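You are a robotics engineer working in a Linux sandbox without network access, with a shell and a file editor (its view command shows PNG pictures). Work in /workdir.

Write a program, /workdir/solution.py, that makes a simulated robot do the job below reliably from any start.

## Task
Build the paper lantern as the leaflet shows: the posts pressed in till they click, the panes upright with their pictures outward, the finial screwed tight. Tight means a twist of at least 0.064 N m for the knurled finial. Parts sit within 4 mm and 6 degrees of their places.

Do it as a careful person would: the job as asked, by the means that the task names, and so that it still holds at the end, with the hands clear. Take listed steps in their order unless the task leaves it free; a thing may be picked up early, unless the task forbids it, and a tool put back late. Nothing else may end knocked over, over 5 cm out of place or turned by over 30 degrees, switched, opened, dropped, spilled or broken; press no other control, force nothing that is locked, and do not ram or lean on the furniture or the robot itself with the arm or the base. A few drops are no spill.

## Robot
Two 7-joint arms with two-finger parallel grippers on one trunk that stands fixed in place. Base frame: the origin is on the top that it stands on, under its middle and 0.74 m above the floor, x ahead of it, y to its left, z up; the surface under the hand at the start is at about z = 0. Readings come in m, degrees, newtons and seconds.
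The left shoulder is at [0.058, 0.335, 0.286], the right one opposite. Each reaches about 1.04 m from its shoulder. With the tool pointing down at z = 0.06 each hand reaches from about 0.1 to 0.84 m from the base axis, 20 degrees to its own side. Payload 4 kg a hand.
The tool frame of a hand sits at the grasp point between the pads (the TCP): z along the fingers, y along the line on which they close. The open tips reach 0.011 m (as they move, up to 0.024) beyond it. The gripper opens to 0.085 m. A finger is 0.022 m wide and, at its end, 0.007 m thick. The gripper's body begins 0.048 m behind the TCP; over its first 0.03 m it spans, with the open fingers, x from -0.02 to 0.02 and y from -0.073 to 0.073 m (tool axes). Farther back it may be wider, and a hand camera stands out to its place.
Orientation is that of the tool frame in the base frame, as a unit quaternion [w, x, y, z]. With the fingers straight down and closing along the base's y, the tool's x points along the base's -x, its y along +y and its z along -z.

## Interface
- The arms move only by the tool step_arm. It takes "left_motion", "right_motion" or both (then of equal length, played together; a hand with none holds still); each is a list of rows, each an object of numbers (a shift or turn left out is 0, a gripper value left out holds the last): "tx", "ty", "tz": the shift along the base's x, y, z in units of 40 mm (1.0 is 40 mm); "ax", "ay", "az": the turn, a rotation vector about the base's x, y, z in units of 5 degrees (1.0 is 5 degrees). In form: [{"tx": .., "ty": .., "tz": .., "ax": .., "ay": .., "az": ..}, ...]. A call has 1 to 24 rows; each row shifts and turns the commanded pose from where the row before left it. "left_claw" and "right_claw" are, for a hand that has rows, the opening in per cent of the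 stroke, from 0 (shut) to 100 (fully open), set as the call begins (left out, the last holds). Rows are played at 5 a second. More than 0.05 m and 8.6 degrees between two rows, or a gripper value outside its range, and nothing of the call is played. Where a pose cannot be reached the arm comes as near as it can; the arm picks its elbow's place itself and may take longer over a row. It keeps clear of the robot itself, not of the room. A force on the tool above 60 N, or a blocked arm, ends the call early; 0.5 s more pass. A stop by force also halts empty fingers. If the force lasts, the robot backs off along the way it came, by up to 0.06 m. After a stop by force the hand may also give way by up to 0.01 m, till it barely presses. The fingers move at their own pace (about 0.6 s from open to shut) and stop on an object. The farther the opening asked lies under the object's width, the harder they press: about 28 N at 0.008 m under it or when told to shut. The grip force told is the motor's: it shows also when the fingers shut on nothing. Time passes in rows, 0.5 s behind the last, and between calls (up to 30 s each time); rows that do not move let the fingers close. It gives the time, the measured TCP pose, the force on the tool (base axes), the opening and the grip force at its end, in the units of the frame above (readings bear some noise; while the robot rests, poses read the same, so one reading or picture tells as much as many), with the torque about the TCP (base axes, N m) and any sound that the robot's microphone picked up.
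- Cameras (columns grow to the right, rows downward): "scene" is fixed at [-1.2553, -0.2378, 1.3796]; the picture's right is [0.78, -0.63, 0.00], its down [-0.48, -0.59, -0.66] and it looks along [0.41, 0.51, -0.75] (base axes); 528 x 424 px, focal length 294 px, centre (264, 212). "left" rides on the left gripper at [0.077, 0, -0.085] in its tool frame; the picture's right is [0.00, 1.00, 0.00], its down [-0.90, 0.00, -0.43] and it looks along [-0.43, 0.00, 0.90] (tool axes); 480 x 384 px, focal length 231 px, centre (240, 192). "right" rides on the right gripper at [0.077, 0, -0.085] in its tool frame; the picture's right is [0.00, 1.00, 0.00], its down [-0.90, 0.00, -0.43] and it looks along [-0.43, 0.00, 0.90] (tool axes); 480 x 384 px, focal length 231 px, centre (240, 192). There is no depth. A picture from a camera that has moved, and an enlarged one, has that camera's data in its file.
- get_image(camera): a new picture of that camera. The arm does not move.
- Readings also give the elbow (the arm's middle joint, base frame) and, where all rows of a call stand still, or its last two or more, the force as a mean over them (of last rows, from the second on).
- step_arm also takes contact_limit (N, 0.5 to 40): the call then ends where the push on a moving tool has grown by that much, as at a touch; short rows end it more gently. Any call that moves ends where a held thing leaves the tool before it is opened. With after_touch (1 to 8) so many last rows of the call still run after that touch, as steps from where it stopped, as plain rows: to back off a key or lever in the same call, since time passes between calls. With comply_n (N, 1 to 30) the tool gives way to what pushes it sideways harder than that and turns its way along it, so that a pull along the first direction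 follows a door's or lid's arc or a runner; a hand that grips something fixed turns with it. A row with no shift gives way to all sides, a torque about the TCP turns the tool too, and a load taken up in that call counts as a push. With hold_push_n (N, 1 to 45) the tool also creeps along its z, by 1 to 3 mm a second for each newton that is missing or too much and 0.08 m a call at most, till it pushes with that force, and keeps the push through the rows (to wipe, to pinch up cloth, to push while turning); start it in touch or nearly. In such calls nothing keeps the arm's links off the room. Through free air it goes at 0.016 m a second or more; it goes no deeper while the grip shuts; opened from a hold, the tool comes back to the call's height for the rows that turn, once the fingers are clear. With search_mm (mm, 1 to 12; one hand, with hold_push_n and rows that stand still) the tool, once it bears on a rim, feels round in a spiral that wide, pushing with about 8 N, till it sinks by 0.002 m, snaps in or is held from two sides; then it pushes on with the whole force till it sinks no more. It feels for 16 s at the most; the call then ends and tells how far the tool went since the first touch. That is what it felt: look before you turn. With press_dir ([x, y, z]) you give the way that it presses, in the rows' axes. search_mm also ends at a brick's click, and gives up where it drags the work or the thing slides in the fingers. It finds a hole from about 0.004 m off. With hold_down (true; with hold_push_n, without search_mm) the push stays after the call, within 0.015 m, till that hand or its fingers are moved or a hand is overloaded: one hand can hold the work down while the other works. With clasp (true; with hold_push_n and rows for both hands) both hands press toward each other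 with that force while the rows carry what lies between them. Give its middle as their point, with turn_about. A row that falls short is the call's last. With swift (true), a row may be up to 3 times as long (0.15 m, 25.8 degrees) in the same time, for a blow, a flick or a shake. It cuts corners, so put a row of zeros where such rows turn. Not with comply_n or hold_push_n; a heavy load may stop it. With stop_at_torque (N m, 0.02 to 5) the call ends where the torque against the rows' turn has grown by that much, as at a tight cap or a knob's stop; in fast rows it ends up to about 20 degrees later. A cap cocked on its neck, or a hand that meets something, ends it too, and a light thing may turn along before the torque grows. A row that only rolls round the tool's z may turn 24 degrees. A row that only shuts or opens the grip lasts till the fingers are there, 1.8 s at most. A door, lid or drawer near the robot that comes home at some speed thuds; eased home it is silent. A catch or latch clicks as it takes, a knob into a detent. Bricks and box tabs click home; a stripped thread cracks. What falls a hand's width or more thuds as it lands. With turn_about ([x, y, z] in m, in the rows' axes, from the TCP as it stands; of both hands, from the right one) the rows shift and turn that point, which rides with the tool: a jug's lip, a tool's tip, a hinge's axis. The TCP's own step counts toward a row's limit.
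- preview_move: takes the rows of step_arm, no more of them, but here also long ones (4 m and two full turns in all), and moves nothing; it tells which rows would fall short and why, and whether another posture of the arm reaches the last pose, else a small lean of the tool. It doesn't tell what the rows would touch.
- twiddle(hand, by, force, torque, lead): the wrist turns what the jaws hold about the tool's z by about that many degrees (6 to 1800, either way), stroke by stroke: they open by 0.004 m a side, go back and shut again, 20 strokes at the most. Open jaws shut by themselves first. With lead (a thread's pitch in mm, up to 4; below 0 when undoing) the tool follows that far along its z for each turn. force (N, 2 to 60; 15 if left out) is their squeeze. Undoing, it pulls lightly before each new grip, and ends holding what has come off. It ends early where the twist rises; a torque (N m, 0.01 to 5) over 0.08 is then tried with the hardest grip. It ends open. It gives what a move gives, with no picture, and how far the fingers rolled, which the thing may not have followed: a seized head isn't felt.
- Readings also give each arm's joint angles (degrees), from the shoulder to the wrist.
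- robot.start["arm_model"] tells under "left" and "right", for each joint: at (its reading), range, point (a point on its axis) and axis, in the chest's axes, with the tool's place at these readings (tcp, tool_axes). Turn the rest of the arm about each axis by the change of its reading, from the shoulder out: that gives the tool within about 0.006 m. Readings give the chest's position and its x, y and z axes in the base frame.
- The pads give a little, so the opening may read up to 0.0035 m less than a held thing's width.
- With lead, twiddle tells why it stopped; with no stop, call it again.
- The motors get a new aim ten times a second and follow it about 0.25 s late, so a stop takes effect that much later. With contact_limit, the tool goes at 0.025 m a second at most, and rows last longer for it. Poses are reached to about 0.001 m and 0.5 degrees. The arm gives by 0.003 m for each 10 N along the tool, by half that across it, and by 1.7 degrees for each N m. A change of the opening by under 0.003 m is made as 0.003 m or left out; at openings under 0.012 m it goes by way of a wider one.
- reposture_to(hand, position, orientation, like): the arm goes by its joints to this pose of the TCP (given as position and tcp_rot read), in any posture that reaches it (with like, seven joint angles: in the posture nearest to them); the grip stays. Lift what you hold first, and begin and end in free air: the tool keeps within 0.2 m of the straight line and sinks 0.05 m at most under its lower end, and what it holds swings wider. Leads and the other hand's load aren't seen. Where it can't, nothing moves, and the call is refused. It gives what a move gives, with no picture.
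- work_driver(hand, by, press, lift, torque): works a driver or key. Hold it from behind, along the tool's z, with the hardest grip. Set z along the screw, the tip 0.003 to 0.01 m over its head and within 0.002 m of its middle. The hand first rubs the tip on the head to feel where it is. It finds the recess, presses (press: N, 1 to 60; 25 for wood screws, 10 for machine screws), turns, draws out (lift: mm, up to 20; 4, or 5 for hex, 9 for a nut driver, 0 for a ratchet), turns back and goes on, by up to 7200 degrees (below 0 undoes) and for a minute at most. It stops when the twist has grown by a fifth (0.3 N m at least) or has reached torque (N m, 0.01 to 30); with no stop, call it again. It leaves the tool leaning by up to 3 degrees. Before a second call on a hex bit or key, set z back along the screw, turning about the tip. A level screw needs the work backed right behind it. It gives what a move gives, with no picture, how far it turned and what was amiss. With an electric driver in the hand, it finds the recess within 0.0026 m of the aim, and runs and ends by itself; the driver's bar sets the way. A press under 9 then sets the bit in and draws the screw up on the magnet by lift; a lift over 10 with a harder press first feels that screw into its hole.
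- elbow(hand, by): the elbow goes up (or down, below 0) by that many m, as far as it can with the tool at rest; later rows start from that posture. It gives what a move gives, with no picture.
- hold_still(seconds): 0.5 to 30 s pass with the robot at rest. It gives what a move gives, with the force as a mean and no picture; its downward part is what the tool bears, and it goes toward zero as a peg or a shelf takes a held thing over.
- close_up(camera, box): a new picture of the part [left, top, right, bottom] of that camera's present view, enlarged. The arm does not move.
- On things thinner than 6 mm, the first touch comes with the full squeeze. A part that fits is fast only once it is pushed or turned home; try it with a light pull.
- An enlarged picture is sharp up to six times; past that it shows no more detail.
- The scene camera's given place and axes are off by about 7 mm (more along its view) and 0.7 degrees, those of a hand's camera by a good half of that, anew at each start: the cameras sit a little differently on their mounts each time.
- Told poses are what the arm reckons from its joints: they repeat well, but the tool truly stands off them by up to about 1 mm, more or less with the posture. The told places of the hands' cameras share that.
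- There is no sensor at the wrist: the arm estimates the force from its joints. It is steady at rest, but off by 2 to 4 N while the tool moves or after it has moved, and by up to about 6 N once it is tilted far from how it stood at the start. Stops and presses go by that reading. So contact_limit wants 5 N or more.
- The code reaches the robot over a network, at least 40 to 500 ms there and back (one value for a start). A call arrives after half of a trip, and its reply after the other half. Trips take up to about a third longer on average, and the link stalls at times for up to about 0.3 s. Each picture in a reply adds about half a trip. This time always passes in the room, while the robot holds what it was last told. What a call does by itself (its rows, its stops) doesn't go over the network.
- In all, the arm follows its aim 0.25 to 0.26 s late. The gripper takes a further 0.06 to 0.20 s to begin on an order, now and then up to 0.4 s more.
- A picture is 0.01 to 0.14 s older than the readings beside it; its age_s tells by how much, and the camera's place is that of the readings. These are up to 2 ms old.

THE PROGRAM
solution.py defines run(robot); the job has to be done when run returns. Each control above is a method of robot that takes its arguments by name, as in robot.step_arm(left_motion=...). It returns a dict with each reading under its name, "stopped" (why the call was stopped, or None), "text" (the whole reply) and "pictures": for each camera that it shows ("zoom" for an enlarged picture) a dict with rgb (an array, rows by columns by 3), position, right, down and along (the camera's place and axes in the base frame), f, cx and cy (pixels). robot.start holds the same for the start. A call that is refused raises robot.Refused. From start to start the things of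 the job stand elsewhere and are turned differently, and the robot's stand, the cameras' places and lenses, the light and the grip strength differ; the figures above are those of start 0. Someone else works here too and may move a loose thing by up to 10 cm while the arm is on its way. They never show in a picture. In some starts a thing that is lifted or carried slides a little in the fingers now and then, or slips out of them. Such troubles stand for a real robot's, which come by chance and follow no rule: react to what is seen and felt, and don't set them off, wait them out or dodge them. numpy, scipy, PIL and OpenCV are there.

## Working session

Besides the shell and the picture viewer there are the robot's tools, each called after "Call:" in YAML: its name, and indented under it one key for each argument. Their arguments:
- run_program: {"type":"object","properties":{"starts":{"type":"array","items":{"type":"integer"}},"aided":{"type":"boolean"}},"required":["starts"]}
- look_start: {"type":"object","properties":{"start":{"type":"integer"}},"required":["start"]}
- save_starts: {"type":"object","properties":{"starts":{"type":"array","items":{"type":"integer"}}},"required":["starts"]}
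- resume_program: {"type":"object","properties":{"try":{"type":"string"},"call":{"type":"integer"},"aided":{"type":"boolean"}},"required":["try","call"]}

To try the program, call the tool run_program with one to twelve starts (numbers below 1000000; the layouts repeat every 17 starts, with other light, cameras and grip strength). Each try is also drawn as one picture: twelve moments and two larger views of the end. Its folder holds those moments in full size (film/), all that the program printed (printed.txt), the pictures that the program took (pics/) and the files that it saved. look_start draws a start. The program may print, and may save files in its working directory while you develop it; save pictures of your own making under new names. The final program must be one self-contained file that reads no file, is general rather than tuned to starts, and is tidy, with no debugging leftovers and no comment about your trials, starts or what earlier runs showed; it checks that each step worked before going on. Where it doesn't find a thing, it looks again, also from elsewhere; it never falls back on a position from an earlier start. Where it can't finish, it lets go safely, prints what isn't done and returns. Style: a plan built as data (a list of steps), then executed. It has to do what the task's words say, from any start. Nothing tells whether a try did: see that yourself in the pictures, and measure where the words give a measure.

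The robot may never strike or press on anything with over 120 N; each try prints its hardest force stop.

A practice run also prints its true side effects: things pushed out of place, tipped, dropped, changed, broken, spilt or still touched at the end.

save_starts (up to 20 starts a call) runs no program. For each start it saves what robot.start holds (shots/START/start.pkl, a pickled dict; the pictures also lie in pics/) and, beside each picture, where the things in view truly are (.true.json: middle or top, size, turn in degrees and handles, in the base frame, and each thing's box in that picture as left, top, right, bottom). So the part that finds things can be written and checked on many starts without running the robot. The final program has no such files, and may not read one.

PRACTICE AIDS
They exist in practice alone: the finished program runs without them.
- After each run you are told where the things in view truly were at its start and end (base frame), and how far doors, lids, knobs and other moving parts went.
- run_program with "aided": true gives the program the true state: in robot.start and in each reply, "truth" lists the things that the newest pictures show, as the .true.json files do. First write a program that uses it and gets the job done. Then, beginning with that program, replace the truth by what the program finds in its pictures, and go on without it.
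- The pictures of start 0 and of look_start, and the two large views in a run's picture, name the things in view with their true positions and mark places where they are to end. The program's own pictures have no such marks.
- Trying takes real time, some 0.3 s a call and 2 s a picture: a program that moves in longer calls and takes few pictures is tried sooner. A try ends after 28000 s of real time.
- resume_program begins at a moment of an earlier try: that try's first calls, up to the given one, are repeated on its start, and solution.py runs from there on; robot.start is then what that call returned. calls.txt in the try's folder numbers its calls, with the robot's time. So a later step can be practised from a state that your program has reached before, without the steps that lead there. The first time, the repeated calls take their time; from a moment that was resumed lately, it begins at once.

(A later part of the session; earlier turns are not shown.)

```bash
cd /workdir && cat src/50_job.py | sed -n 1,520p
```

```text
# ---------------------------------------------------------------- the job

HOVER = 0.07
RELEASE = 0.014
PANE_ENTRY = 107 * MM
SEAT_TOLERANCE = (3 * MM, 4.5)
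TIGHT = 0.1


class Job(Workplace):
    """Takes the parts and fits them to the lantern."""

    def __init__(self, robot):
        super().__init__(robot)
        self.used = collections.Counter()

    # ------------------------------------------------------------ taking a part

    def unease(self, hand, pose):
        """The price of a tool pose for the arm; infinite where it cannot be reached."""
        tilt = angle_between(pose[:3, 2], -UP)
        if tilt > 92 or (strain := max(hand.strain(pose), hand.strain(raised(pose, 0.1)))) > 0.92:
            return math.inf
        reach, _, roll, _ = hand.posture(pose)
        slant = (tilt / 90 + (tilt / 60) ** 2) * (1 + max(0.34 - reach, 0.0) / 0.04)
        return strain + slant + ((reach - 0.43) / 0.3) ** 2 + (roll / 400) ** 2

    def crowding(self, poses, openings, obstacles):
        """The price of tool poses for their nearness to obstacles; infinite where they touch."""
        least = math.inf
        for pose, opening in itertools.product(poses, openings):
            anywhere, body = clearance(pose, opening, obstacles)
            if anywhere < 0:
                return math.inf
            least = min(least, body)
        return max(0.0, 1.0 - least / 0.015)

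    def bystanders(self, hand, part):
        """All that a hand has to keep off while it works with a part."""
        return self.known(part) + self.rig.stand + [self.terrain, self.rig.other(hand).parked]

    def taking_price(self, hand, part, grasp):
        pose, others = grasp.on(part), self.bystanders(hand, part)
        coming = [pose @ shift(z=-back) for back in (0, 0.03, HOVER)]
        giver = part.holder.body() if part.holder else []
        snug = grasp.width + 5 * MM
        return max(self.crowding(coming, (snug, grasp.open_width), others + [part] + giver),
                   self.crowding([raised(pose, 0.04), raised(pose, 0.1)], [snug], others))

    def putting_price(self, hand, part, grasp, place):
        poses = [raised(place @ grasp.pose, height) for height in (0, 0.03, 0.07, 0.12)]
        others = self.bystanders(hand, part) + [fixed(part.name, part.solids, place)]
        return self.crowding(poses, (grasp.width + 5 * MM, grasp.width + RELEASE), others)

    def grasp_plans(self, part, grasps, places):
        """Hands, grasps and places for taking a part and putting it there, the easiest first.

        The costly checks for room are made only for the plans that get to the head of the queue.
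        """
        queue, serial = [], itertools.count()

        def offer(price, *plan):
            if price < math.inf:
                heapq.heappush(queue, (price, next(serial), plan))

        for hand, grasp in itertools.product(self.free_hands(), grasps):
            skew = 0.0 if part.holder else 6 * (part.world @ grasp.pose)[2, 1] ** 2
            offer(grasp.price + self.unease(hand, grasp.on(part)) + skew, hand, grasp, None, False)
        while queue:
            price, _, (hand, grasp, place, checked) = heapq.heappop(queue)
            if checked:
                yield hand, grasp, place
            elif place is not None:
                price += self.putting_price(hand, part, grasp, place)
                offer(price, hand, grasp, place, True)
            else:
                price += self.taking_price(hand, part, grasp)
                for place in places if price < math.inf else ():
                    effort = self.unease(hand, place @ grasp.pose) + gap(part.world, place)[1] / 900
                    offer(price + effort, hand, grasp, place, False)

    def hover_over(self, part, grasps, places):
        """Brings a hand over a part by the easiest plan that its arm can see through."""
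        tries = collections.Counter()
        for hand, grasp, place in self.grasp_plans(part, grasps, places):
            kind = hand, grasp.pose[:3, :3].tobytes()
            tries[kind] += 1
            if tries[kind] > 3:
                continue
            if len(tries) > 10:
                break
            taking, putting = grasp.on(part), place @ grasp.pose
            onward = [taking]
            # The way on can only be tried out while the other arm is not in it.
            if not part.holder:
                self.park(self.rig.other(hand))
                lifted, over = raised(taking, 0.08), raised(putting, 0.08)
                onward += [lifted, *hand.detours(lifted, over)[0], over, putting, over]
            if self.travel(hand, taking @ shift(z=-HOVER), grasp.open_width, onward):
                return hand, grasp, place
        raise NoGrasp(f"no hand can take the {part.name} where it is")

    def refind(self, part):
        """Looks for a part again: first on the lantern or in the rack that it belongs to."""
        if part.holder:
            raise Trouble(f"the {part.name} is not seen where the other hand holds it")
        if part.carrier is self.base:
            self.find_lantern()
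            if self.seen_in_place(part, self.close_views(part)):
                return
        for parts, rack, slots in self.racks():
            if part in parts:
                self.read_rack(parts, rack, slots)
                if part.carrier is rack:
                    return
        part.forget()
        self.locate(part)

    def recheck(self, hand, part):
        """How far the hand's camera finds a part from where it was thought to be."""
        expected = part.pose
        view = hand.look(part.extent, 1.15 + 0.015 / part.radius)
        if self.refine(part, [view], self.looseness(part), 10 * MM) < GOOD_FIT:
            part.pose = expected
            return math.inf
        return gap(expected, part.pose)[0]

    def approach(self, part, grasps, places):
        """Brings the open fingers around a part; gives the hand, the grasp and the place."""
        if part.pose is None:
            self.refind(part)
        for _ in range(5):
            hand, grasp, place = self.hover_over(part, grasps, places())
            miss = self.recheck(hand, part)
            if miss < 8 * MM:
                goal = grasp.on(part)
                hand.move(goal @ shift(z=-0.045), step=0.02)
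                if hand.feel(goal, step=5 * MM, force=9.0):
                    miss = math.inf
                else:
                    hand.home_in(goal, [0, 0, 0.01], 0.8 * MM)
                    miss = self.recheck(hand, part)
                if miss < 5 * MM:
                    return hand, grasp, place
                hand.move(goal @ shift(z=-HOVER), step=0.02)
            if miss == math.inf:
                self.refind(part)
        raise Trouble(f"the fingers do not get around the {part.name}")

    def take(self, part, grasps, places):
        """Takes a part from where it rests, or from the other hand.

        Gives the place, of those that are alike, that suits the grasp.
        """
        hand, grasp, place = self.approach(part, grasps, places)
        if grasp.plunge:
            hand.feel(hand.aim @ shift(z=grasp.plunge), step=2 * MM, force=5.0)
        hand.set_opening(grasp.clasp)
        if not hand.holds(grasp):
            self.back_off(hand, grasp)
            if not part.holder:
                part.forget()
            raise Trouble(f"the fingers missed the {part.name}")
        giver, passing = part.holder, part.grasp
        part.pose, part.carrier, hand.held = inverse(grasp.pose), hand, part
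        part.grasp, part.askew, part.presumed = grasp, False, False
        if giver:
            giver.held = None
            self.back_off(giver, passing)
            self.park(giver)
        else:
            self.draw_out(hand)
        return place

    def back_off(self, hand, grasp):
        hand.set_opening(grasp.open_width)
        hand.move(hand.aim @ shift(z=-HOVER), step=0.02)

    def draw_out(self, hand):
        """Slowly lifts the held part clear of all things; one that leans is set straight."""
        part = hand.held
        pose, dots = hand.aim @ part.pose, part.solids[0].dots(0.012)
        if pose[2, 2] > 0.99:
            pose = moved(pose, spin=np.degrees(np.cross(pose[:3, 2], UP)))
        lift, others = 0.03, self.known(hand)
        while lift < 0.13 and room(apply(raised(pose, lift), dots), others).min() < 5 * MM:
            lift += 0.01
        way = [raised(pose, height) @ part.grasp.pose for height in (4 * MM, lift)]
        if hand.can_follow(way + [raised(way[-1], 0.05)]):
            hand.move(*way, step=0.01)
        else:
            self.rise(hand, lift, 0.01)

    # ------------------------------------------------------------ getting a better hold

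    def awkwardness(self, hand, part, tool, opening):
        """The price of a tool pose at a part on the table, for the arm and for want of room."""
        price, others = self.unease(hand, tool), self.bystanders(hand, part)
        if price < math.inf:
            price += self.crowding([raised(tool, 4 * MM)], [opening], others)
        return price

    def standing_places(self, part):
        return [shift(*spot) @ turn(z=angle) for spot in self.free_spots(part) for angle in ROUND]

    def other_places(self, part):
        return [spot for spot in self.standing_places(part) if gap(spot, part.world)[0] > 0.06]

    def lying_places(self, part):
        """Poses for a part on the free table from which a slanted hand takes it most easily."""
        rest = part.resting(90)
        tools = [rest @ grasp.pose for grasp in part.grasps]
        tools = [tool for tool in tools if angle_between(tool[:3, 2], -np.array([1, 0, 1])) < 5]

        def price(spot):
            return max(min(self.awkwardness(hand, part, shift(*roll) @ spot @ tool, STROKE)
                           for hand in self.rig.hands for tool in tools)
                       for roll in itertools.product((-0.015, 0.015), repeat=2))

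        spots = sorted(self.other_places(part), key=price)
        sides = [[spot for spot in spots if spot[1, 3] * side > 0][:4] for side in (1, -1)]
        return [spot @ rest for spot in itertools.chain(*sides) if price(spot) < math.inf]

    def set_down(self, hand, place):
        self.must_travel(hand, raised(place, 0.04) @ inverse(hand.held.pose))
        self.lower(hand, raised(place, -1.5 * MM), force=10.0)
        self.let_go(hand, place, None)

    def put_away(self, hand):
        """Sets the held part down on a free spot of the table."""
        part = hand.held
        rolls = range(0, 180, max(part.period, 90))
        rests = [part.resting(tilt) @ turn(z=roll) for tilt in (0, 90, -90) for roll in rolls]
        places = [spot @ rest for spot in self.standing_places(part) for rest in rests]

        def price(place):
            return self.awkwardness(hand, part, place @ inverse(part.pose), hand.opening)

        if min(map(price, places), default=math.inf) == math.inf:
            raise Trouble(f"there is no free spot for the {part.name}")
        self.set_down(hand, min(places, key=price))

    def put_straight_down(self, hand):
        hand.resync()
        hand.feel(raised(hand.aim, -hand.held.extent[:, 2].min()), step=5 * MM)
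        self.let_go(hand, hand.held.world, None)

    def move_aside(self, part, grasps, places):
        """Takes a part to one of some places on the table, and finds it there."""
        place = self.take(part, grasps, places)
        self.set_down(part.holder, place)
        if not self.inspect(part):
            self.locate(part)

    def stand_aside(self, part):
        self.move_aside(part, part.grasps, lambda: self.standing_places(part))

    def lay_aside(self, part):
        self.move_aside(part, part.grasps, lambda: self.lying_places(part))

    def fish_out(self, part):
        """Takes a part out of a tight corner, by any hold, and puts it down in the open."""
        def places():
            return [spot @ part.laid_down() for spot in self.other_places(part)]

        self.move_aside(part, part.rough_grasps(), places)

    def leave_for_last(self, post):
        """Swaps a post that has fallen by the rack for one in it; those are what hems it in."""
        standing = self.load(self.post_rack)
        gaps = [thing.distance(post.extent).min() for thing in (self.post_rack, self.base)]
        if not standing or gaps[0] > gaps[1]:
            raise NoGrasp("no post in the rack is in the way")
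        last = standing[-1]
        post.pose, post.carrier, last.pose, last.carrier = last.pose, last.carrier, post.pose, None
        post.askew, last.askew = False, post.askew

    def slides(self, part):
        """Level shifts that meet no obstacle and give a lying part more room, the best first."""
        things = self.known(part) + self.rig.stand
        others = things + [self.terrain]
        dots = apply(raised(part.world, 2 * MM), part.solids[0].dots(0.01))
        least = min(room(dots, things).min(), 0.0) - 2.5 * MM
        leeway = self.terrain.spread(self.terrain.height > 0)
        least_height = min(self.terrain.distance(dots).min(), 0.0) - 2.5 * MM

        def price(offset):
            flat = (dots + offset) * [1, 1, 0]
            low = min(leeway[self.terrain.cells(flat)].min(),
                      *(thing.distance(flat + 0.01 * UP).min() for thing in things))
            high = room(np.array([(part.middle + offset) * [1, 1, 0] + 0.1 * UP]), others)[0]
            cramp = max(0.03 - low, 0) / 0.015 + max(0.1 - high, 0) / 0.02
            return cramp + np.linalg.norm(offset) / 0.1

        found = []
        for angle in range(0, 360, 15):
            for length in np.arange(1, 16) * 0.01:
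                offset = apply(turn(z=angle), [length, 0, 0])
                if (room(dots + offset, things).min() < least or (part.middle + offset)[0] < 0.12
                        or self.terrain.distance(dots + offset).min() < least_height):
                    break
                if price(offset) < price(0 * offset) - 0.3:
                    found.append((price(offset), offset))
        return [offset for _, offset in sorted(found, key=lambda pair: pair[0])]

    def pressing_poses(self, part):
        """Hands and tool poses for pressing on a lying part with shut fingers, the best first."""
        sky, dots, found = part.middle + UP, gripper_dots(0)[0], []
        asides = np.array([(0, 0, 0), (0, 0, 1), (0, 0, -1), (0, 1, 0), (0, -1, 0)])
        asides = asides * 0.6 * (part.corners.max(0) - part.centre)
        rays = apply(part.world, part.centre + asides) - sky
        for aside, depth, ray in zip(asides, part.entry(sky, rays), rays):
            if depth == math.inf:
                continue
            for heading, lean, side in itertools.product(ROUND, (0, 20, 40), (-20, 0, 20)):
                attitude = pointing_down(heading, -lean) @ turn(x=side)
                tips = apply(attitude, dots)
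                lowest = tips[tips[:, 2] < tips[:, 2].min() + MM].mean(axis=0)
                tool = shift(*sky + depth * ray - lowest) @ attitude
                found += [(self.unease(hand, tool) + np.linalg.norm(aside) / 0.04, hand, tool)
                          for hand in self.rig.hands]
        for price, hand, tool in sorted(found, key=lambda entry: entry[0]):
            poses, others = [raised(tool, MM), raised(tool, 0.05)], self.bystanders(hand, part)
            if price < math.inf and self.crowding(poses, [0.0], others) < 1:
                yield hand, tool

    def drag_plans(self, part):
        """Hands, tool poses and shifts for sliding a lying part into the open."""
        if part.extent[:, 2].min() > 0.012:
            raise NoGrasp(f"the {part.name} would drag along what it lies on")
        starts = list(itertools.islice(self.pressing_poses(part), 40))
        for offset, (hand, tool) in itertools.product(self.slides(part)[:30], starts):
            way = [moved(tool, share * offset) for share in (0.25, 0.5, 0.75, 1)]
            others = self.bystanders(hand, part)
            if (self.unease(hand, way[-1]) < math.inf
                    and all(clearance(pose, 0.0, others)[1] > 0 for pose in way)):
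                yield hand, tool, offset

    def drag_clear(self, part):
        """Slides a part that lies too close to other things, under the shut fingers."""
        for hand, tool, offset in itertools.islice(self.drag_plans(part), 0, 40, 5):
            self.park(self.rig.other(hand))
            if self.travel(hand, raised(tool, 0.05), 0.0, [tool, moved(tool, offset)]):
                hand.move(raised(tool, 0.012), step=0.02)
                hand.feel(raised(tool, -5 * MM), step=2 * MM, force=5.0)
                hand.press(7)
                hand.press(7, hand.rows([moved(hand.aim, offset)], 4 * MM))
                hand.move(raised(hand.aim, 0.06), step=0.015)
                part.pose = moved(part.pose, offset)
                self.locate(part)
                return
        raise NoGrasp(f"the {part.name} cannot be slid clear")

    def present(self, hand):
        """Holds a part between the arms: its top toward the other hand, or else its picture."""
        part, taker = hand.held, self.rig.other(hand)
        others, sight = self.bystanders(hand, part), unit(np.array([0.0, taker.side, 0.7]))
        wanted = [grasp.pose for grasp in part.steep_grasps if not grasp.price]
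        points = np.array(list(itertools.product((0.3, 0.42), (-0.1, 0.0, 0.1), (0.22, 0.28))))
        attitudes = [turn(z=taker.side * heading) @ turn(y=180 - tilt) @ turn(z=roll)
                     for heading in (45, 90) for tilt in (0, 45, 70, 90) for roll in ROUND]

        def price(tool):
            place, effort = tool @ part.pose, self.unease(hand, tool)
            if effort < math.inf and part.doubtful:
                return effort + 20 * max(0.0, 0.6 + place[:3, 0] @ sight)
            return effort + min(self.unease(taker, place @ pose) for pose in wanted)

        self.park(taker)
        tools = [shift(*point - apply(attitude @ part.pose, part.centre)) @ attitude
                 for point in points[room(points, others) > part.radius] for attitude in attitudes]
        for tool in sorted(tools, key=price)[:20]:
            back = tool @ shift(z=-HOVER)
            roomy = self.crowding([raised(tool, -0.02), back], [STROKE], others) < 1
            if roomy and self.travel(hand, tool, onward=[back]):
                return
        raise Trouble(f"the {part.name} cannot be held out")

    def hold_out(self, part):
        """Holds a part out for the other hand, and measures it there."""
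        hand = part.holder
        for _ in range(4):
            self.present(hand)
            views = [hand.look(part.extent, 1.3)] + self.watch(hand, part.extent, [(0, hand.side)])
            self.park(self.rig.other(hand))
            trial = functools.partial(self.refine, part, views, (3, 3, 3, 4, 4, 4), 12 * MM)
            if best_outcome([part, *views], slid(part.pose), trial) < GOOD_FIT:
                raise Trouble(f"the {part.name} is not seen clearly in the fingers")
            if not part.doubtful:
                return
            self.read_picture(part, views)
            hold = inverse(part.pose)
            part.grasp = min(part.passing, key=lambda grasp: np.dot(gap(grasp.pose, hold), (1, MM)))
            if part.ready:
                return
        raise Trouble(f"the picture on the {part.name} cannot be made out")

    def hand_round(self, part):
        """Takes a part by any hold that serves, so that the other hand can take a better one."""
        self.take(part, part.passing, lambda: [raised(part.world, 0.1)])
        self.hold_out(part)

    # ------------------------------------------------------------ lining it up

    def framework(self):
        """The base, and the posts and the roof that it bears."""
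        return [self.base] + [p for p in (*self.posts, self.roof) if p.carrier is self.base]

    def anchor(self):
        """The frame that the next part is fitted to, and the things that show where it is."""
        if self.roof.carrier is self.base:
            return self.roof, [self.roof]
        return self.base, self.framework()

    def find_lantern(self):
        """Finds the lantern after it has been moved; under its roof it is told by that."""
        base, before, bare = self.base, self.base.pose, (self.base.solids, self.base.paint)
        if self.roof.carrier is base:
            base.solids = [*base.solids, placed(self.roof.solids[0], self.roof.pose)]
            base.paint = self.roof.paint
        try:
            self.locate(base)
        finally:
            base.solids, base.paint = bare
        alike = [base.pose @ turn(z=angle) for angle in SQUARE]
        base.pose = min(alike, key=lambda pose: gap(before, pose)[1])

    def watch(self, hand, points, directions):
        """The other hand's view of some points, best in one of some directions."""
        observer = self.rig.other(hand)

        def worth(vantage):
            seen, heading, pose = vantage
            facing = max(math.cos(math.radians(heading - azimuth(way))) for way in directions)
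            return seen + 0.6 * facing + 0.3 * (gap(observer.pose, pose)[0] < 0.02)

        vantages = self.vantages(observer, points, (0.38, 0.46), (-30, -15), [hand.held])
        for _, _, pose in sorted(vantages, key=worth, reverse=True)[:5]:
            if gap(observer.pose, pose)[0] < 0.02 or self.travel(observer, pose, STROKE):
                return [observer.look(points, 1.2)]
        return []

    def surroundings(self, part, place):
        """The points that a picture of a part over its place should hold."""
        seat = apply(self.base.world @ place, part.corners)
        level = max(seat[:, 2].min(), min(seat[:, 2].max(), part.extent[:, 2].min() - 0.015))
        halves = np.abs(part.corners[:, :2]).max(0) / MM + 22
        rim = apply(self.base.world @ place, block(*halves, 1).corners)
        return np.vstack([part.extent, rim * [1, 1, 0] + level * UP])

    def measure(self, hand, views):
        """Fits the held part and the lantern to the views, of which the first is the hand's own.

        The part may have slid up or down in the fingers, so the fit starts from several heights.
        That one counts which explains most edges with the least slide and shift of the cameras.
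        """
        part, (anchor, marks) = hand.held, self.anchor()
        taken, pivot = inverse(part.grasp.pose), shift(*anchor.middle)
        rough = Unknown(self.base, (2, 2, 0, 0, 0, 0.7), pivot)
        fit(views[:1], marks, [rough], self.known(), 8 * MM)

        def trial():
            slide = gap(part.pose, taken)[0]
            cameras = [Unknown(view, (1, 1, 1, 0.1, 0.1, 0.1), roam=2) for view in views[1:]]
            unknowns = [Unknown(self.base, (2, 2, 0.5, 0.1, 0.1, 0.7), pivot, roam=0), *cameras,
                        Unknown(part, (3, 0.5, 3, 0.4, 3, 0.5), np.eye(4), roam=1.3)]
            support = fit(views, [part, *marks], unknowns, self.known(), 12 * MM)
            lantern = [support[mark] for mark in marks]
            cost = 2 * slide + 0.007 * sum(camera.value @ camera.value for camera in cameras)
            return support[part] + 1.5 * np.mean(lantern) - cost, min(support[part], max(lantern))

        starts = [inverse(hand.pose) @ raised(hand.pose @ taken, slide * MM)
                  for slide in (0, -8, 8, -16, -24)]
        return best_outcome([part, self.base, *views], starts, trial)[1]

    def line_up(self, hand, place, entry):
        """Brings the held part over its place, which it enters at a height, and measures both."""
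        part = hand.held

        def above(height):
            return raised(self.base.world @ place, height) @ inverse(part.pose)

        top = max(thing.extent[:, 2].max() for thing in [self.base, *self.load(self.base)])
        high = max(top - place[2, 3], entry) + 0.035
        self.must_travel(hand, above(high))
        for _ in range(2):
            anchor, marks = self.anchor()
            view = hand.look(np.vstack([anchor.extent, part.extent]))
            unknown = Unknown(self.base, (3, 3, 0, 0, 0, 1.5))
            if max(fit([view], marks, [unknown], self.known(), 10 * MM).values()) > GOOD_FIT:
                break
            unknown.set(np.zeros(6))
            self.find_lantern()
            self.must_travel(hand, above(high))
        for _ in range(3):
            if hand.feel(above(entry + 0.015), step=5 * MM, force=8.0):
                hand.move(raised(hand.aim, 0.012), step=5 * MM)
            hand.play([STILL])
            points, across = self.surroundings(part, place), hand.pose[:3, 1]
            views = [hand.look(points)] + self.watch(hand, points, [across, -across])
            if self.measure(hand, views) < GOOD_FIT:
                raise Trouble(f"the {part.name} and its place are not seen clearly")
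            distance, angle = gap(hand.pose, above(entry + 0.015))
            if distance < 5 * MM and angle < 3:
                return

    def steer(self, hand, goal, tolerance):
        """Moves the held part's foot exactly to a pose."""
        hand.resync()
        tool = goal @ inverse(hand.held.pose)
        hand.move(tool, step=5 * MM)
        hand.home_in(tool, hand.held.pose[:3, 3], tolerance)

    def lower(self, hand, *goals, step=3 * MM, force=6.0):
        """Leads the held part through poses until it touches something."""
        tools = [goal @ inverse(hand.held.pose) for goal in goals]
        return hand.feel(*tools, step=step, force=force)

    def height_over(self, part, seat):
        return part.world[2, 3] - seat[2, 3]
```

```bash
cd /workdir && sed -n 520,900p src/50_job.py
```

```text
        return part.world[2, 3] - seat[2, 3]

    # ------------------------------------------------------------ seating it

    def seat_post(self, hand, seat):
        part, self.rig.clicked = hand.held, False
        self.steer(hand, raised(seat, 14.5 * MM), 0.5 * MM)
        self.lower(hand, raised(seat, -1 * MM))
        for force, options in ((8, {}), (12, {"search_mm": 3})):
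            if not self.rig.clicked and self.height_over(part, seat) > 8 * MM:
                hand.press(force, **options)
        if not self.rig.clicked:
            if self.height_over(part, seat) > 7 * MM:
                raise Trouble("the post does not find its socket")
            hand.press(20, [STILL] * 8)

    def push_home(self, post):
        """Presses on a post's top with the shut fingers, for more force than a grip can pass on."""
        top = apply(post.world, [0, 0, post.corners[:, 2].max()])
        hand = self.hands_by_distance(top)[0]
        goal = moved(plumb(hand.pose), top + tip_reach(0.0) * UP - hand.pose[:3, 3])
        self.must_travel(hand, raised(goal, 0.04))
        hand.move(raised(goal, 0.015), step=0.02, opening=0.0)
        hand.feel(raised(goal, -2 * MM))
        for force in (30, 38, 45):
            if not self.rig.clicked:
                hand.press(force, [STILL] * 8)
        hand.move(raised(goal, 0.05), step=0.02)

    def seat_plainly(self, hand, seat, entry):
        """Sets a part down into or onto its seat."""
        part = hand.held
        self.steer(hand, raised(seat, entry + 3 * MM), 0.6 * MM)
        self.lower(hand, raised(seat, -2 * MM), step=2 * MM, force=5.0)
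        if self.height_over(part, seat) > 0.5 * entry:
            hand.press(6)
        if self.height_over(part, seat) > 0.6 * entry:
            raise Trouble(f"the {part.name} rests on the rim of its seat")

    def seat_pane(self, hand, seat):
        """Dips one corner of the pane into its groove, leans it in there, and lowers the rest.

        Where a corner lands on a post, it begins again a little to either side.
        """
        part = hand.held
        corner = shift(y=part.corners[:, 1].max())
        slant = corner @ turn(x=-6) @ inverse(corner)
        for aside in (0.0, -2.0, 2.0):
            aim = seat @ shift(y=aside * MM)
            start, *way = [aim @ shift(y=y * MM, z=z * MM) @ slant
                           for y, z in ((-3, 110), (-3, 99), (0.8, 99), (0.6, 93))]
            self.steer(hand, start, 0.5 * MM)
            if not self.lower(hand, *way, raised(aim, 83 * MM), step=2 * MM, force=7.0):
                self.lower(hand, raised(aim, -2 * MM), step=5 * MM, force=8.0)
            if self.height_over(part, seat) < 90 * MM:
                break
        if 2 * MM < self.height_over(part, seat) < 90 * MM:
            hand.press(8, [STILL] * 10)
        if self.height_over(part, seat) > 0.025:
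            raise Trouble(f"the {part.name} sticks in the grooves")

    def seat_finial(self, hand, seat):
        """Feels the top of the stud with the finial's rim, then finds where it sinks below that."""
        def height(x, y):
            goal = moved(seat, (turn(z=azimuth(hand.pose[:3, 1])) @ [y, x, 0, 0])[:3] * MM)
            if self.height_over(hand.held, goal) < 5 * MM:
                hand.move(raised(hand.aim, 4 * MM), step=2 * MM)
            self.steer(hand, raised(goal, 7 * MM), 0.4 * MM)
            self.lower(hand, raised(goal, -4 * MM), step=2 * MM, force=5.0)
            hand.press(6, [STILL] * 6)
            return hand.pose[2, 3]

        stud, spots = height(0, 7), ((0, 0), (2, 0), (-2, 0), (0, 2), (0, -2))
        if not any(height(*spot) < stud - 1.5 * MM for spot in spots):
            raise Trouble("the finial does not go onto its stud")

    def let_go(self, hand, seat, carrier):
        """Leaves the held part on the lantern or the table and draws the fingers clear of it."""
        part, hand.held = hand.held, None
        part.pose, part.carrier = seat, None
        part.attach(carrier)
        hand.set_opening(part.grasp.width + RELEASE)
        hand.resync()
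        lowest = apply(hand.pose, gripper_dots(round(hand.opening / MM))[0])[:, 2].min()
        hand.move(raised(hand.aim, max(part.extent[:, 2].max() + 0.03 - lowest, 0.05)), step=0.015)

    def close_views(self, part):
        hand, along = self.nearest_hand(part.middle), part.world[:3, 0] * isinstance(part, Pane)
        return self.tour(hand, [part], (0.3, 0.3), (-25, -10), along=along)

    def seen_in_place(self, part, views):
        """Fits a part on the lantern to the views; tells whether they show it."""
        marks = [mark for mark in self.framework() if mark is not part]
        unknowns = [Unknown(self.base, (1.5, 1.5, 0.5, 0.1, 0.1, 0.7))]
        unknowns += [Unknown(view, (1, 1, 1, 0.1, 0.1, 0.1)) for view in views[1:]]
        unknowns += [Unknown(part, (1.5, 1.5, 2, 1.5, 1.5, 0 if part.round else 2))]
        if views and fit(views, [part, *marks], unknowns, self.known(), 8 * MM)[part] > GOOD_FIT:
            if not isinstance(part, Pane):
                return True
            if self.shows_top(part, views):
                self.read_picture(part, views)
                return True
        for unknown in unknowns:
            unknown.set(np.zeros(6))
        return False

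    def confirm(self, part, place):
        """Checks by eye that a part sits in its place; in doubt from two more sides."""
        def sits(views):
            part.pose = place
            if not self.seen_in_place(part, views):
                return None
            distance, angle = gap(part.pose, place)
            return distance < SEAT_TOLERANCE[0] and angle < SEAT_TOLERANCE[1]

        points = np.vstack([part.extent, self.surroundings(part, place)])
        hands = self.hands_by_distance(part.middle)
        if not part.presumed and sits([hand.look(points, 1.25) for hand in hands]):
            return
        verdict = sits(self.close_views(part))
        if verdict is None and not part.presumed:
            with contextlib.suppress(Trouble):
                self.find_lantern()
            verdict = sits(self.close_views(part))
        if verdict is None:
            part.forget()
            raise Trouble(f"the {part.name} is not seen in its place")
        if not verdict:
            part.attach(None)
            raise Trouble(f"the {part.name} does not sit right")

    def transfer(self, part, places, entry, seat):
        """Takes a part to one of some places on the lantern, seats it there and lets go of it."""
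        def targets():
            return [] if part.doubtful else [self.base.world @ place for place in places]

        def price(target):
            return (self.unease(part.holder, target @ inverse(part.pose))
                    + self.putting_price(part.holder, part, part.grasp, target)
                    + gap(target, part.world)[1] / 200)

        target = min(targets(), key=price) if part.ready else None
        if target is None or price(target) == math.inf:
            target = self.take(part, part.grasps, targets)
        hand, place = part.holder, inverse(self.base.world) @ target
        self.line_up(hand, place, entry)
        seat(hand, self.base.world @ place)
        self.let_go(hand, self.base.world @ place, self.base)

    def regroove(self, pane):
        """Stands a pane in any free grooves, either way round, to take it anew from there."""
        free = [place for place in PANE_PLACES.values()
                if all(gap(place, part.pose)[0] > 0.02 for part in self.load(self.base))]
        free += [place @ turn(z=180) for place in free]
        self.transfer(pane, free, PANE_ENTRY, self.seat_pane)
        pane.attach(None)

    def means_for(self, part):
        """The ways to bring a part into a better position to be taken, the simplest first."""
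        last_resorts = sorted([self.fish_out, self.drag_clear], key=lambda a: self.used[a, part])
        if part.round:
            return [self.stand_aside, self.lay_aside, *last_resorts]
        if isinstance(part, Post):
            means, if_loose = [self.hand_round], [self.leave_for_last, *last_resorts]
        elif isinstance(part, Pane):
            means, if_loose = [self.regroove, self.hand_round], [self.drag_clear]
        else:
            means, if_loose = [self.stand_aside, self.hand_round], [self.drag_clear]
        return means + if_loose if part.carrier is None else means

    def improve(self, part):
        """Makes a part easier to take, by the first means that serves."""
        for action in self.means_for(part):
            with contextlib.suppress(NoGrasp):
                self.used[action, part] += 1
                action(part)
                return
        if part.holder:
            self.put_away(part.holder)
        else:
            part.forget()
        raise Trouble(f"no hand gets at the {part.name}")

    def install(self, part, place, entry, seat):
        """Brings a part to its place; by way of another one if no grasp suits both ends."""
        if part.lost_near(self.base.world @ place):
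            # It is looked for by turns right in its place and all around.
            part.presumed = not part.presumed
            if part.presumed:
                part.pose, part.carrier = place, self.base
                return
        angles = [0] if isinstance(part, Pane) else range(0, 360, max(part.period, 30))
        places = [place @ turn(z=angle) for angle in angles]
        if part.holder and not part.ready:
            self.hold_out(part)
        for _ in range(5):
            with contextlib.suppress(NoGrasp):
                self.transfer(part, places, entry, seat)
                return
            self.improve(part)
        raise Trouble(f"no hand can bring the {part.name} to its place")

    def put_in_place(self, part, place, entry, seat=None):
        if part.carrier is not self.base:
            seat = seat or functools.partial(self.seat_plainly, entry=entry)
            self.install(part, place, entry, seat)
        self.confirm(part, place)

    # ------------------------------------------------------------ the steps

    def read_posts(self):
        self.read_rack(*self.racks()[0])

    def read_panes(self):
        self.read_rack(*self.racks()[1])

    def stand_finial_up(self):
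        if self.finial.holder:
            self.put_away(self.finial.holder)
        if self.finial.pose is None or not self.inspect(self.finial):
            self.locate(self.finial)
        for _ in range(5):
            if not self.finial.upright:
                self.improve(self.finial)
        if not self.finial.upright:
            raise Trouble("the finial does not stay standing")

    def fit_post(self, index):
        """Seats a post and presses it till it clicks; the click may come as the fingers let go."""
        post = self.posts[index]
        if post.carrier is not self.base:
            self.install(post, SOCKETS[index], 12 * MM, self.seat_post)
        if not self.rig.clicked:
            self.confirm(post, SOCKETS[index] @ shift(z=1 * MM))
            self.push_home(post)
        if not self.rig.clicked:
            raise Trouble("the post has not clicked")
        post.pose, self.rig.clicked = SOCKETS[index], False

    def fit_tea_light(self):
        self.put_in_place(self.tea_light, TEA_LIGHT_PLACE, 6 * MM)

    def fit_pane(self, picture, partner=None):
        """Slides a pane in. If no hand got at it, its partner in the leaflet's step goes first."""
        pane = self.panes[picture]
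        hemmed_in = pane.pose is None and self.used[self.drag_clear, pane]
        if hemmed_in and partner and self.panes[partner].carrier is not self.base:
            self.fit_pane(partner)
        self.put_in_place(pane, PANE_PLACES[picture], PANE_ENTRY, self.seat_pane)

    def fit_roof(self):
        self.put_in_place(self.roof, ROOF_PLACE, 8 * MM)

    def fit_finial(self):
        self.put_in_place(self.finial, self.roof.pose @ FINIAL_LOOSE, 3 * MM, self.seat_finial)

    def tighten_finial(self):
        finial = self.finial
        if finial.carrier is not self.base:
            self.fit_finial()
        hand, _, _ = self.approach(finial, finial.steep_grasps, lambda: [finial.world])
        stops = []
        while len(stops) < 12 and stops[-2:] != [True, True]:
            reply = self.rig.call("twiddle", hand=hand.name, by=60 if any(stops[-1:]) else 360,
                                  lead=1.0, force=15, torque=TIGHT)
            stops.append("torque asked" in str(reply["stopped"]))
        hand.resync()
        hand.move(raised(hand.aim, 0.06), step=0.015)
        self.confirm(finial, self.roof.pose @ FINIAL_HOME)
        if stops[-2:] != [True, True]:
            raise Trouble("the finial does not get tight")

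    def stand_clear(self):
        for hand in self.rig.hands:
            self.park(hand)

    def recover(self):
        """After trouble: forgets a part that has slipped out, and lifts the hands into free air."""
        for hand in self.rig.hands:
            hand.resync()
            if hand.held and not hand.holds(hand.held.grasp):
                hand.held.forget()
                hand.held = None
            other = self.rig.other(hand)
            if other.held and gap(hand.pose, other.pose)[0] < 0.2:
                hand.move(hand.aim @ shift(z=-HOVER), step=0.015)
            lowest = hand.held.extent[:, 2].min() if hand.held else hand.pose[2, 3] - 0.025
            if lowest < 0.16:
                self.rise(hand, 0.16 - lowest)

    def give_up(self):
        """Sets down what the hands hold and takes them away."""
        with contextlib.suppress(Trouble):
            self.recover()
        means = self.put_away, self.put_straight_down
        for hand, action in itertools.product(self.rig.hands, means):
            with contextlib.suppress(Trouble):
                if hand.held:
                    action(hand)
        self.stand_clear()


PLAN = [
    ("finding the parts", Job.take_stock),
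    ("calibrating the left camera", Job.calibrate, "left"),
    ("calibrating the right camera", Job.calibrate, "right"),
    ("finding the posts", Job.read_posts),
    ("standing the finial up", Job.stand_finial_up),
    *((f"pressing in post {index + 1}", Job.fit_post, index) for index in range(4)),
    ("setting in the tea light", Job.fit_tea_light),
    ("finding the panes", Job.read_panes),
    ("sliding in the house pane", Job.fit_pane, "house", "moon"),
    ("sliding in the moon pane", Job.fit_pane, "moon"),
    ("sliding in the tree pane", Job.fit_pane, "tree", "star"),
    ("sliding in the star pane", Job.fit_pane, "star"),
    ("putting on the roof", Job.fit_roof),
    ("putting on the finial", Job.fit_finial),
    ("screwing the finial tight", Job.tighten_finial),
    ("standing clear", Job.stand_clear),
]
ATTEMPTS, BUMPS = 10, 3


def carry_out(job, name, action, *arguments):
    """Tries a step until it works; tells whether it did."""
    for attempt in range(ATTEMPTS):
        try:
            if attempt:
                job.recover()
            action(job, *arguments)
            return True
        except Trouble as trouble:
            print(f"{name}: {trouble}")
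            if job.rig.bumps >= BUMPS:
                break
    return False


def run(robot):
    job = Job(robot)
    for index, step in enumerate(PLAN):
        if not carry_out(job, *step):
            carry_out(job, "letting go", Job.give_up)
            print("Not done:", "; ".join(name for name, *_ in PLAN[index:]))
            return
    print("The lantern is built.")
```

```bash
cd /workdir && cat src/30_hand.py
```

```text
# ---------------------------------------------------------------- arms

class Hand(Frame):
    """One arm with its gripper and camera; its frame is the tool's."""

    def __init__(self, rig, name):
        super().__init__()
        self.rig, self.name = rig, name
        self.side = 1.0 if name == "left" else -1.0
        start = rig.reply
        model = start["arm_model"][name]
        chest = shift(*start["chest position"])
        chest[:3, :3] = np.transpose(start["chest axes"])
        foot, self.shoulder, _, elbow, _, wrist, _ = apply(chest, model["point"])
        self.upper_arm = np.linalg.norm(elbow - self.shoulder)
        self.forearm = np.linalg.norm(wrist - elbow)
        self.length = np.linalg.norm(apply(chest, model["tcp"]) - wrist)
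        self.swivel_sense = np.sign(model["axis"][0][2])
        self.roll_sense = np.sign(np.dot(model["axis"][6], model["tool_axes"][2]))
        self.column = fixed("column", [stack([(0, 48), (335, 48)], sides=16)], shift(*foot[:2]))
        self.parked = fixed("arm", [limb(self.shoulder, self.shoulder + 0.4 * UP, 0.05)])
        self.read_pose()
        self.resync()
        self.mount = inverse(self.pose) @ told_camera(start["pictures"][name])
        self.lens = Frame(np.eye(4))
        self.table_tint = self.held = None
        self.missed = []

    def reading(self, key):
        return self.rig.reply[f"{self.name}_{key}"]

    def read_pose(self):
        w, x, y, z = self.reading("tcp_rot")
        self.pose = shift(*self.reading("position"))
        self.pose[:3, :3] = Rotation.from_quat([x, y, z, w]).as_matrix()

    @property
    def opening(self):
        return float(np.clip(self.reading("grip_width"), 0.0, STROKE))

    @property
    def camera(self):
        """The camera's pose in the tool frame, as calibrated."""
        return self.mount @ self.lens.pose

    def wrist(self, pose):
        return apply(pose, [0, 0, -self.length])

    def posture(self, pose):
        """Reach, wrist bend, last joint's angle and elbow for a tool pose, elbow up."""
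        wrist = self.wrist(pose)
        reach = np.linalg.norm(wrist - self.shoulder)
        line = unit(wrist - self.shoulder)
        along = (self.upper_arm ** 2 - self.forearm ** 2 + reach ** 2) / (2 * reach)
        out = math.sqrt(max(self.upper_arm ** 2 - along ** 2, 1e-4))
        elbow = self.shoulder + along * line + out * unit(UP - line[2] * line)
        forearm = unit(wrist - elbow) @ pose[:3, :3]
        roll = -self.roll_sense * azimuth(forearm)
        return reach, angle_between(forearm, UP), roll, elbow

    def strain(self, pose):
        """0 for a comfortable tool pose; over 1 where the joints do not allow it.

        It grows each time that the arm falls short of a pose like this one.
        """
        reach, bend, roll, elbow = self.posture(pose)
        off_other_shoulder = np.linalg.norm(self.wrist(pose) - self.shoulder * [1, -1, 1])
        strain = max(0.0, (0.32 - reach) / 0.064, (reach - 0.64) / 0.078, (bend - 90) / 24,
                     (35 - bend * self.crook(pose, elbow)) / 23, (abs(roll) - 115) / 55,
                     (0.24 - self.swing(pose)) / 0.1, (0.17 - off_other_shoulder) / 0.03)
        gaps = [gap(pose, goal) for goal in self.missed]
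        return strain + 0.25 * sum(distance < 0.08 and angle < 10 for distance, angle in gaps)

    def crook(self, pose, elbow):
        """How much a wrist's bend counts: fully downward, partly sideways and not at all upward."""
        x, y, z = unit(self.wrist(pose) - elbow)
        down, aside = unit(np.array([[x * z, y * z, z * z - 1], [-y, x, 0]]) @ pose[:3, 2])
        return math.hypot(max(down, 0.0), 0.7 * aside)

    def swing(self, pose):
        """The wrist's distance from the shoulder's upright axis; less where it is behind it."""
        ahead, aside = (self.wrist(pose) - self.shoulder)[:2]
        return math.hypot(max(ahead, 0.0), aside)

    @property
    def flipped(self):
        """Whether the wrist has swung over to its other side."""
        return self.reading("joint angles")[5] < 0

    @property
    def twisted(self):
        """Whether the arm has wound itself far out of its upright plane."""
        joints = self.reading("joint angles")
        return abs(joints[2]) > 60 or abs(joints[4]) > 100 or self.flipped

    def reposture(self, goal):
        """Goes by the joints to a pose, with the arm in its upright plane; tells whether it did."""
        _, bend, roll, elbow = self.posture(goal)
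        wrist, upper_arm = self.wrist(goal), elbow - self.shoulder
        like = [self.swivel_sense * azimuth(wrist - self.shoulder), angle_between(upper_arm, UP),
                0.0, angle_between(upper_arm, wrist - elbow), 0.0, bend, roll]
        x, y, z, w = Rotation.from_matrix(goal[:3, :3]).as_quat().tolist()
        for _ in range(6):
            with contextlib.suppress(Trouble):
                self.rig.call("reposture_to", hand=self.name, position=goal[:3, 3].tolist(),
                              orientation=[w, x, y, z], like=[float(angle) for angle in like])
                self.resync()
                return True
        return False

    def untwist(self, goal):
        """Unwinds the arm on its way to a pose high in the air.

        That is easiest with the upper arm upright, where the shoulder turns under a still hand.
        """
        if self.reposture(goal):
            return
        if gap(self.pose, goal)[0] < 0.03:
            elbow, wrist = self.shoulder + self.upper_arm * UP, self.wrist(goal)
            drawn_in = moved(goal, elbow + self.forearm * unit(wrist - elbow) - wrist)
            self.move(drawn_in)
            if self.reposture(drawn_in):
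                self.move(goal)
                return
        raise Trouble(f"the {self.name} arm finds no way to unwind")

    def body(self):
        """The arm and the gripper where they are now."""
        elbow = np.array(self.reading("elbow"))
        wrist, flange = self.wrist(self.pose), apply(self.pose, [0, 0, -0.2])
        arm = [limb(self.shoulder, elbow, 0.05), limb(elbow, wrist, 0.048),
               limb(wrist, flange, 0.046)]
        return [fixed("arm", arm), fixed("gripper", gripper(self.opening), self.pose)]

    def resync(self):
        """Takes the measured pose as the commanded one, after the robot has changed that."""
        self.aim, self.samples = self.pose, 0

    def settle(self):
        """Refines the idea of the commanded pose from a reading in free air."""
        offset, spin = difference(self.aim, self.pose)
        if np.linalg.norm(offset) > 2.2 * MM or np.linalg.norm(spin) > 1.0:
            self.samples = 0
        self.samples += 1
        gain = max(1.0 / self.samples, 0.2)
        self.aim = moved(self.aim, gain * offset, gain * spin)

    def route(self, goals):
        """Poses along straight legs; one turns the long way round if the last joint needs it."""
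        start, roll, poses = self.aim, self.reading("joint angles")[6], []
        for goal in goals:
            offset, _ = difference(start, goal)
            yaw = wrap(azimuth(goal[:3, 1]) - azimuth(start[:3, 1]))
            _, rest = difference(start, moved(goal, spin=(0, 0, -yaw)))
            ways = []
            for swing in (yaw, yaw - math.copysign(360.0, yaw)):
                count = math.ceil(max(np.linalg.norm(offset) / 0.3, 1e-3,
                                      (abs(swing) + np.linalg.norm(rest)) / 45.0))
                leg = [moved(moved(start, offset * k / count, rest * k / count),
                             spin=(0, 0, swing * k / count)) for k in range(1, count + 1)]
                rolls = np.unwrap([roll] + [self.posture(p)[2] for p in [start] + leg], period=360)
                change = rolls[-1] - rolls[1]
                end = roll + change if self.flipped else rolls[-1]
                excess = max(abs(end) - 178.0, 0.0) if abs(change) > 25 else 0.0
                ways.append((excess, abs(swing), end, leg))
            _, _, roll, leg = min(ways, key=lambda way: way[:2])
            poses += leg
            start = goal
        return poses

    def course(self, start, goals):
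        """Closely spaced poses on the route from a start through the goals."""
        poses, dense = self.route([start] + goals)[len(self.route([start])) - 1:], [start]
        for a, b in zip(poses, poses[1:]):
            offset, spin = difference(a, b)
            count = math.ceil(max(np.linalg.norm(offset) / 0.03, np.linalg.norm(spin) / 15, 1))
            dense += [moved(a, offset * k / count, spin * k / count) for k in range(1, count + 1)]
        return dense

    def straightened(self, pose):
        """The tool pointing down: in its place, or nearer to the wrist where that is easier."""
        back = (self.wrist(pose) - pose[:3, 3]) * [1, 1, 0]
        poses = [moved(plumb(pose), share * back) for share in (0, 0.5, 1)]
        return min(poses, key=lambda choice: max(self.strain(choice), 0.5))

    def detours(self, start, goal):
        """Lists of poses to go by: none, farther out from the shoulder, or pointing down.

        Those that strain the arm come last.
        """
        def strain(via):
            return round(max(0.7, *map(self.strain, self.course(start, via + [goal]))), 1)

        poses = self.course(start, [goal])
        halfway = poses[len(poses) // 2]
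        outward = unit((halfway[:3, 3] - self.shoulder) * [1, 1, 0] + [0.03, 0, 0])
        near, far = moved(halfway, 0.1 * outward), moved(halfway, 0.2 * outward)
        first, last = self.straightened(start), self.straightened(goal)
        slanted = max(start[2, 2], goal[2, 2]) > -0.95
        upright = [[first, last], [first, plumb(near), last]] if slanted else []
        return sorted([[], [near], *upright, [far]], key=strain)

    def rows(self, poses, step=None):
        """Rows that lead from the commanded pose through the poses."""
        rows = []
        for start, end in zip([self.aim] + poses, poses):
            offset, spin = difference(start, end)
            count = 1
            if step:
                count = math.ceil(max(np.linalg.norm(offset) / step, 1e-3,
                                      np.linalg.norm(spin) / min(8.4, 600 * step)))
            values = [*(offset / 0.04 / count), *(spin / 5.0 / count)]
            rows += [dict(zip(("tx", "ty", "tz", "ax", "ay", "az"), map(float, values)))] * count
        return rows

    def can_follow(self, goals):
        """Asks the robot whether the arm gets through the poses from where it is."""
        try:
            rows = self.rows(self.route(goals))
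            text = self.rig.robot.preview_move(**{f"{self.name}_motion": rows})["text"]
        except self.rig.robot.Refused:
            return False
        return "fall short" not in text

    def play(self, rows, opening=None, **options):
        """Plays rows, in as many calls as they need, until one is stopped."""
        if opening is not None:
            options[f"{self.name}_claw"] = float(np.clip(100.0 * opening / STROKE, 0.0, 100.0))
        for first in range(0, len(rows), 24):
            options[f"{self.name}_motion"] = rows[first:first + 24]
            reply = self.rig.call("step_arm", **options)
            if reply["stopped"]:
                self.resync()
                break
        if self.held and not self.holds(self.held.grasp):
            self.resync()
            raise Trouble(f"the {self.held.name} has left the fingers")
        return reply

    def holds(self, grasp):
        least = max(grasp.width - grasp.play, 1 * MM)
        return least < self.opening < grasp.width + 3 * MM and self.reading("grasp_force") > 2.5

    def move(self, *goals, step=LONG_STEP, opening=None):
        """Moves through free air."""
        self.follow(self.route(goals), step, opening)

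    def follow(self, poses, step, opening):
        """Goes straight from pose to pose, and checks that the last one is reached."""
        for way in (poses, poses[-1:]):
            stopped = self.play(self.rows(way, step) + [STILL], opening)["stopped"]
            distance, angle = gap(poses[-1], self.pose)
            if not stopped and distance < 5 * MM and angle < 3:
                self.aim = poses[-1]
                self.settle()
                return
            self.resync()
            if stopped:
                self.rig.bumps += "left the tool" not in str(stopped)
                raise Trouble(f"the {self.name} hand was {stopped}")
            if distance > 0.03 or angle > 10:
                break
        self.fall_short(poses[-1])

    def sweep(self, way, opening=None):
        """Moves a long way in stages, and lifts the elbow whenever it sinks toward the table."""
        poses = self.route(way)
        for first in range(0, len(poses), 2):
            self.follow(poses[first:first + 2], LONG_STEP, opening)
            height, top = self.reading("elbow")[2], self.posture(self.pose)[3][2]
            if height < min(0.52, top - 0.04) and not self.flipped:
                with contextlib.suppress(Trouble):
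                    self.rig.call("elbow", hand=self.name, by=float(top - height))
                self.resync()

    def fall_short(self, goal):
        self.resync()
        self.missed.append(goal)
        raise Trouble(f"the {self.name} hand does not get to where it should")

    def home_in(self, goal, point, tolerance):
        """Corrects the tool's place until a point of the tool frame is where the goal puts it."""
        for _ in range(4):
            miss = apply(goal, point) - apply(self.pose, point)
            if np.linalg.norm(miss * [1, 1, 0.5]) < tolerance:
                break
            if np.linalg.norm(miss) > 0.01:
                self.fall_short(goal)
            self.play(self.rows([moved(self.aim, 0.8 * miss)]) + [STILL])
        self.aim, self.samples = goal, 0

    def feel(self, *goals, step=3 * MM, force=6.0):
        """Moves slowly until the last goal or a touch; tells whether it touched."""
        touched = bool(self.play(self.rows(list(goals), step), contact_limit=force)["stopped"])
        if not touched:
            self.aim = goals[-1]
        return touched

    def press(self, force, rows=(STILL,) * 4, **options):
        """Pushes straight down with a force, in newtons, for as long as the rows last."""
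        self.play(list(rows), hold_push_n=force, press_dir=[0.0, 0.0, -1.0], **options)
        self.resync()

    def set_opening(self, opening):
        self.play([STILL] * 4, opening)

    def look(self, points=None, margin=1.15):
        """A picture: the whole one, or the enlarged part that holds the points."""
        box = None if points is None else self.frame_box(points, margin)
        if box is None:
            picture = self.rig.robot.get_image(camera=self.name)["pictures"][self.name]
        else:
            picture = self.rig.robot.close_up(camera=self.name, box=box)["pictures"]["zoom"]
        self.pose = told_camera(picture) @ inverse(self.mount)
        view = View(picture, self.lens, self.rig.body(), self.table_tint)
        self.table_tint = view.table_tint
        return view

    def frame_box(self, points, margin):
        """The part of the picture that holds the points; None where that is all of it."""
        whole = self.rig.robot.start["pictures"][self.name]
        size = np.array(whole["rgb"].shape[1::-1], float)
        local = apply(inverse(self.pose @ self.camera), points)
        flat = local[:, :2] / np.maximum(local[:, 2:], 0.02)
        pixels = flat * whole["f"] + [whole["cx"], whole["cy"]]
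        low, high = np.clip(pixels.min(0), 0, size), np.clip(pixels.max(0), 0, size)
        width = 10 * math.ceil(max(margin * ((high - low) / size).max(), 1 / 6) * size[0] / 10)
        if width >= size[0]:
            return None
        extent = size * width / size[0]
        corner = np.round(np.clip((low + high - extent) / 2, 0, size - extent))
        return [round(v) for v in (*corner, *(corner + extent))]

    def viewpoint(self, target, distance, heading, lean):
        """The tool pose from which the camera sees the target in its middle."""
        axes = pointing_down(heading, lean)
        return shift(*(target - apply(axes @ self.camera, [0, 0, distance]))) @ axes


class Rig:
    """The robot with its latest readings."""

    def __init__(self, robot):
        self.robot, self.reply = robot, robot.start
        self.hands = [Hand(self, "left"), Hand(self, "right")]
        self.stand = [make_mast()] + [hand.column for hand in self.hands]
        self.clicked, self.bumps = False, 0

    def call(self, tool, **arguments):
        try:
            self.reply = getattr(self.robot, tool)(**arguments)
        except self.robot.Refused as refusal:
            raise Trouble(f"{tool} was refused: {refusal}") from refusal
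        for hand in self.hands:
            hand.read_pose()
        heard = " ".join(line for line in self.reply["text"].splitlines() if "heard" in line)
        self.clicked |= "snap" in heard or "click" in heard
        return self.reply

    def other(self, hand):
        return self.hands[hand is self.hands[0]]

    def body(self):
        return self.stand + [thing for hand in self.hands for thing in hand.body()]
```

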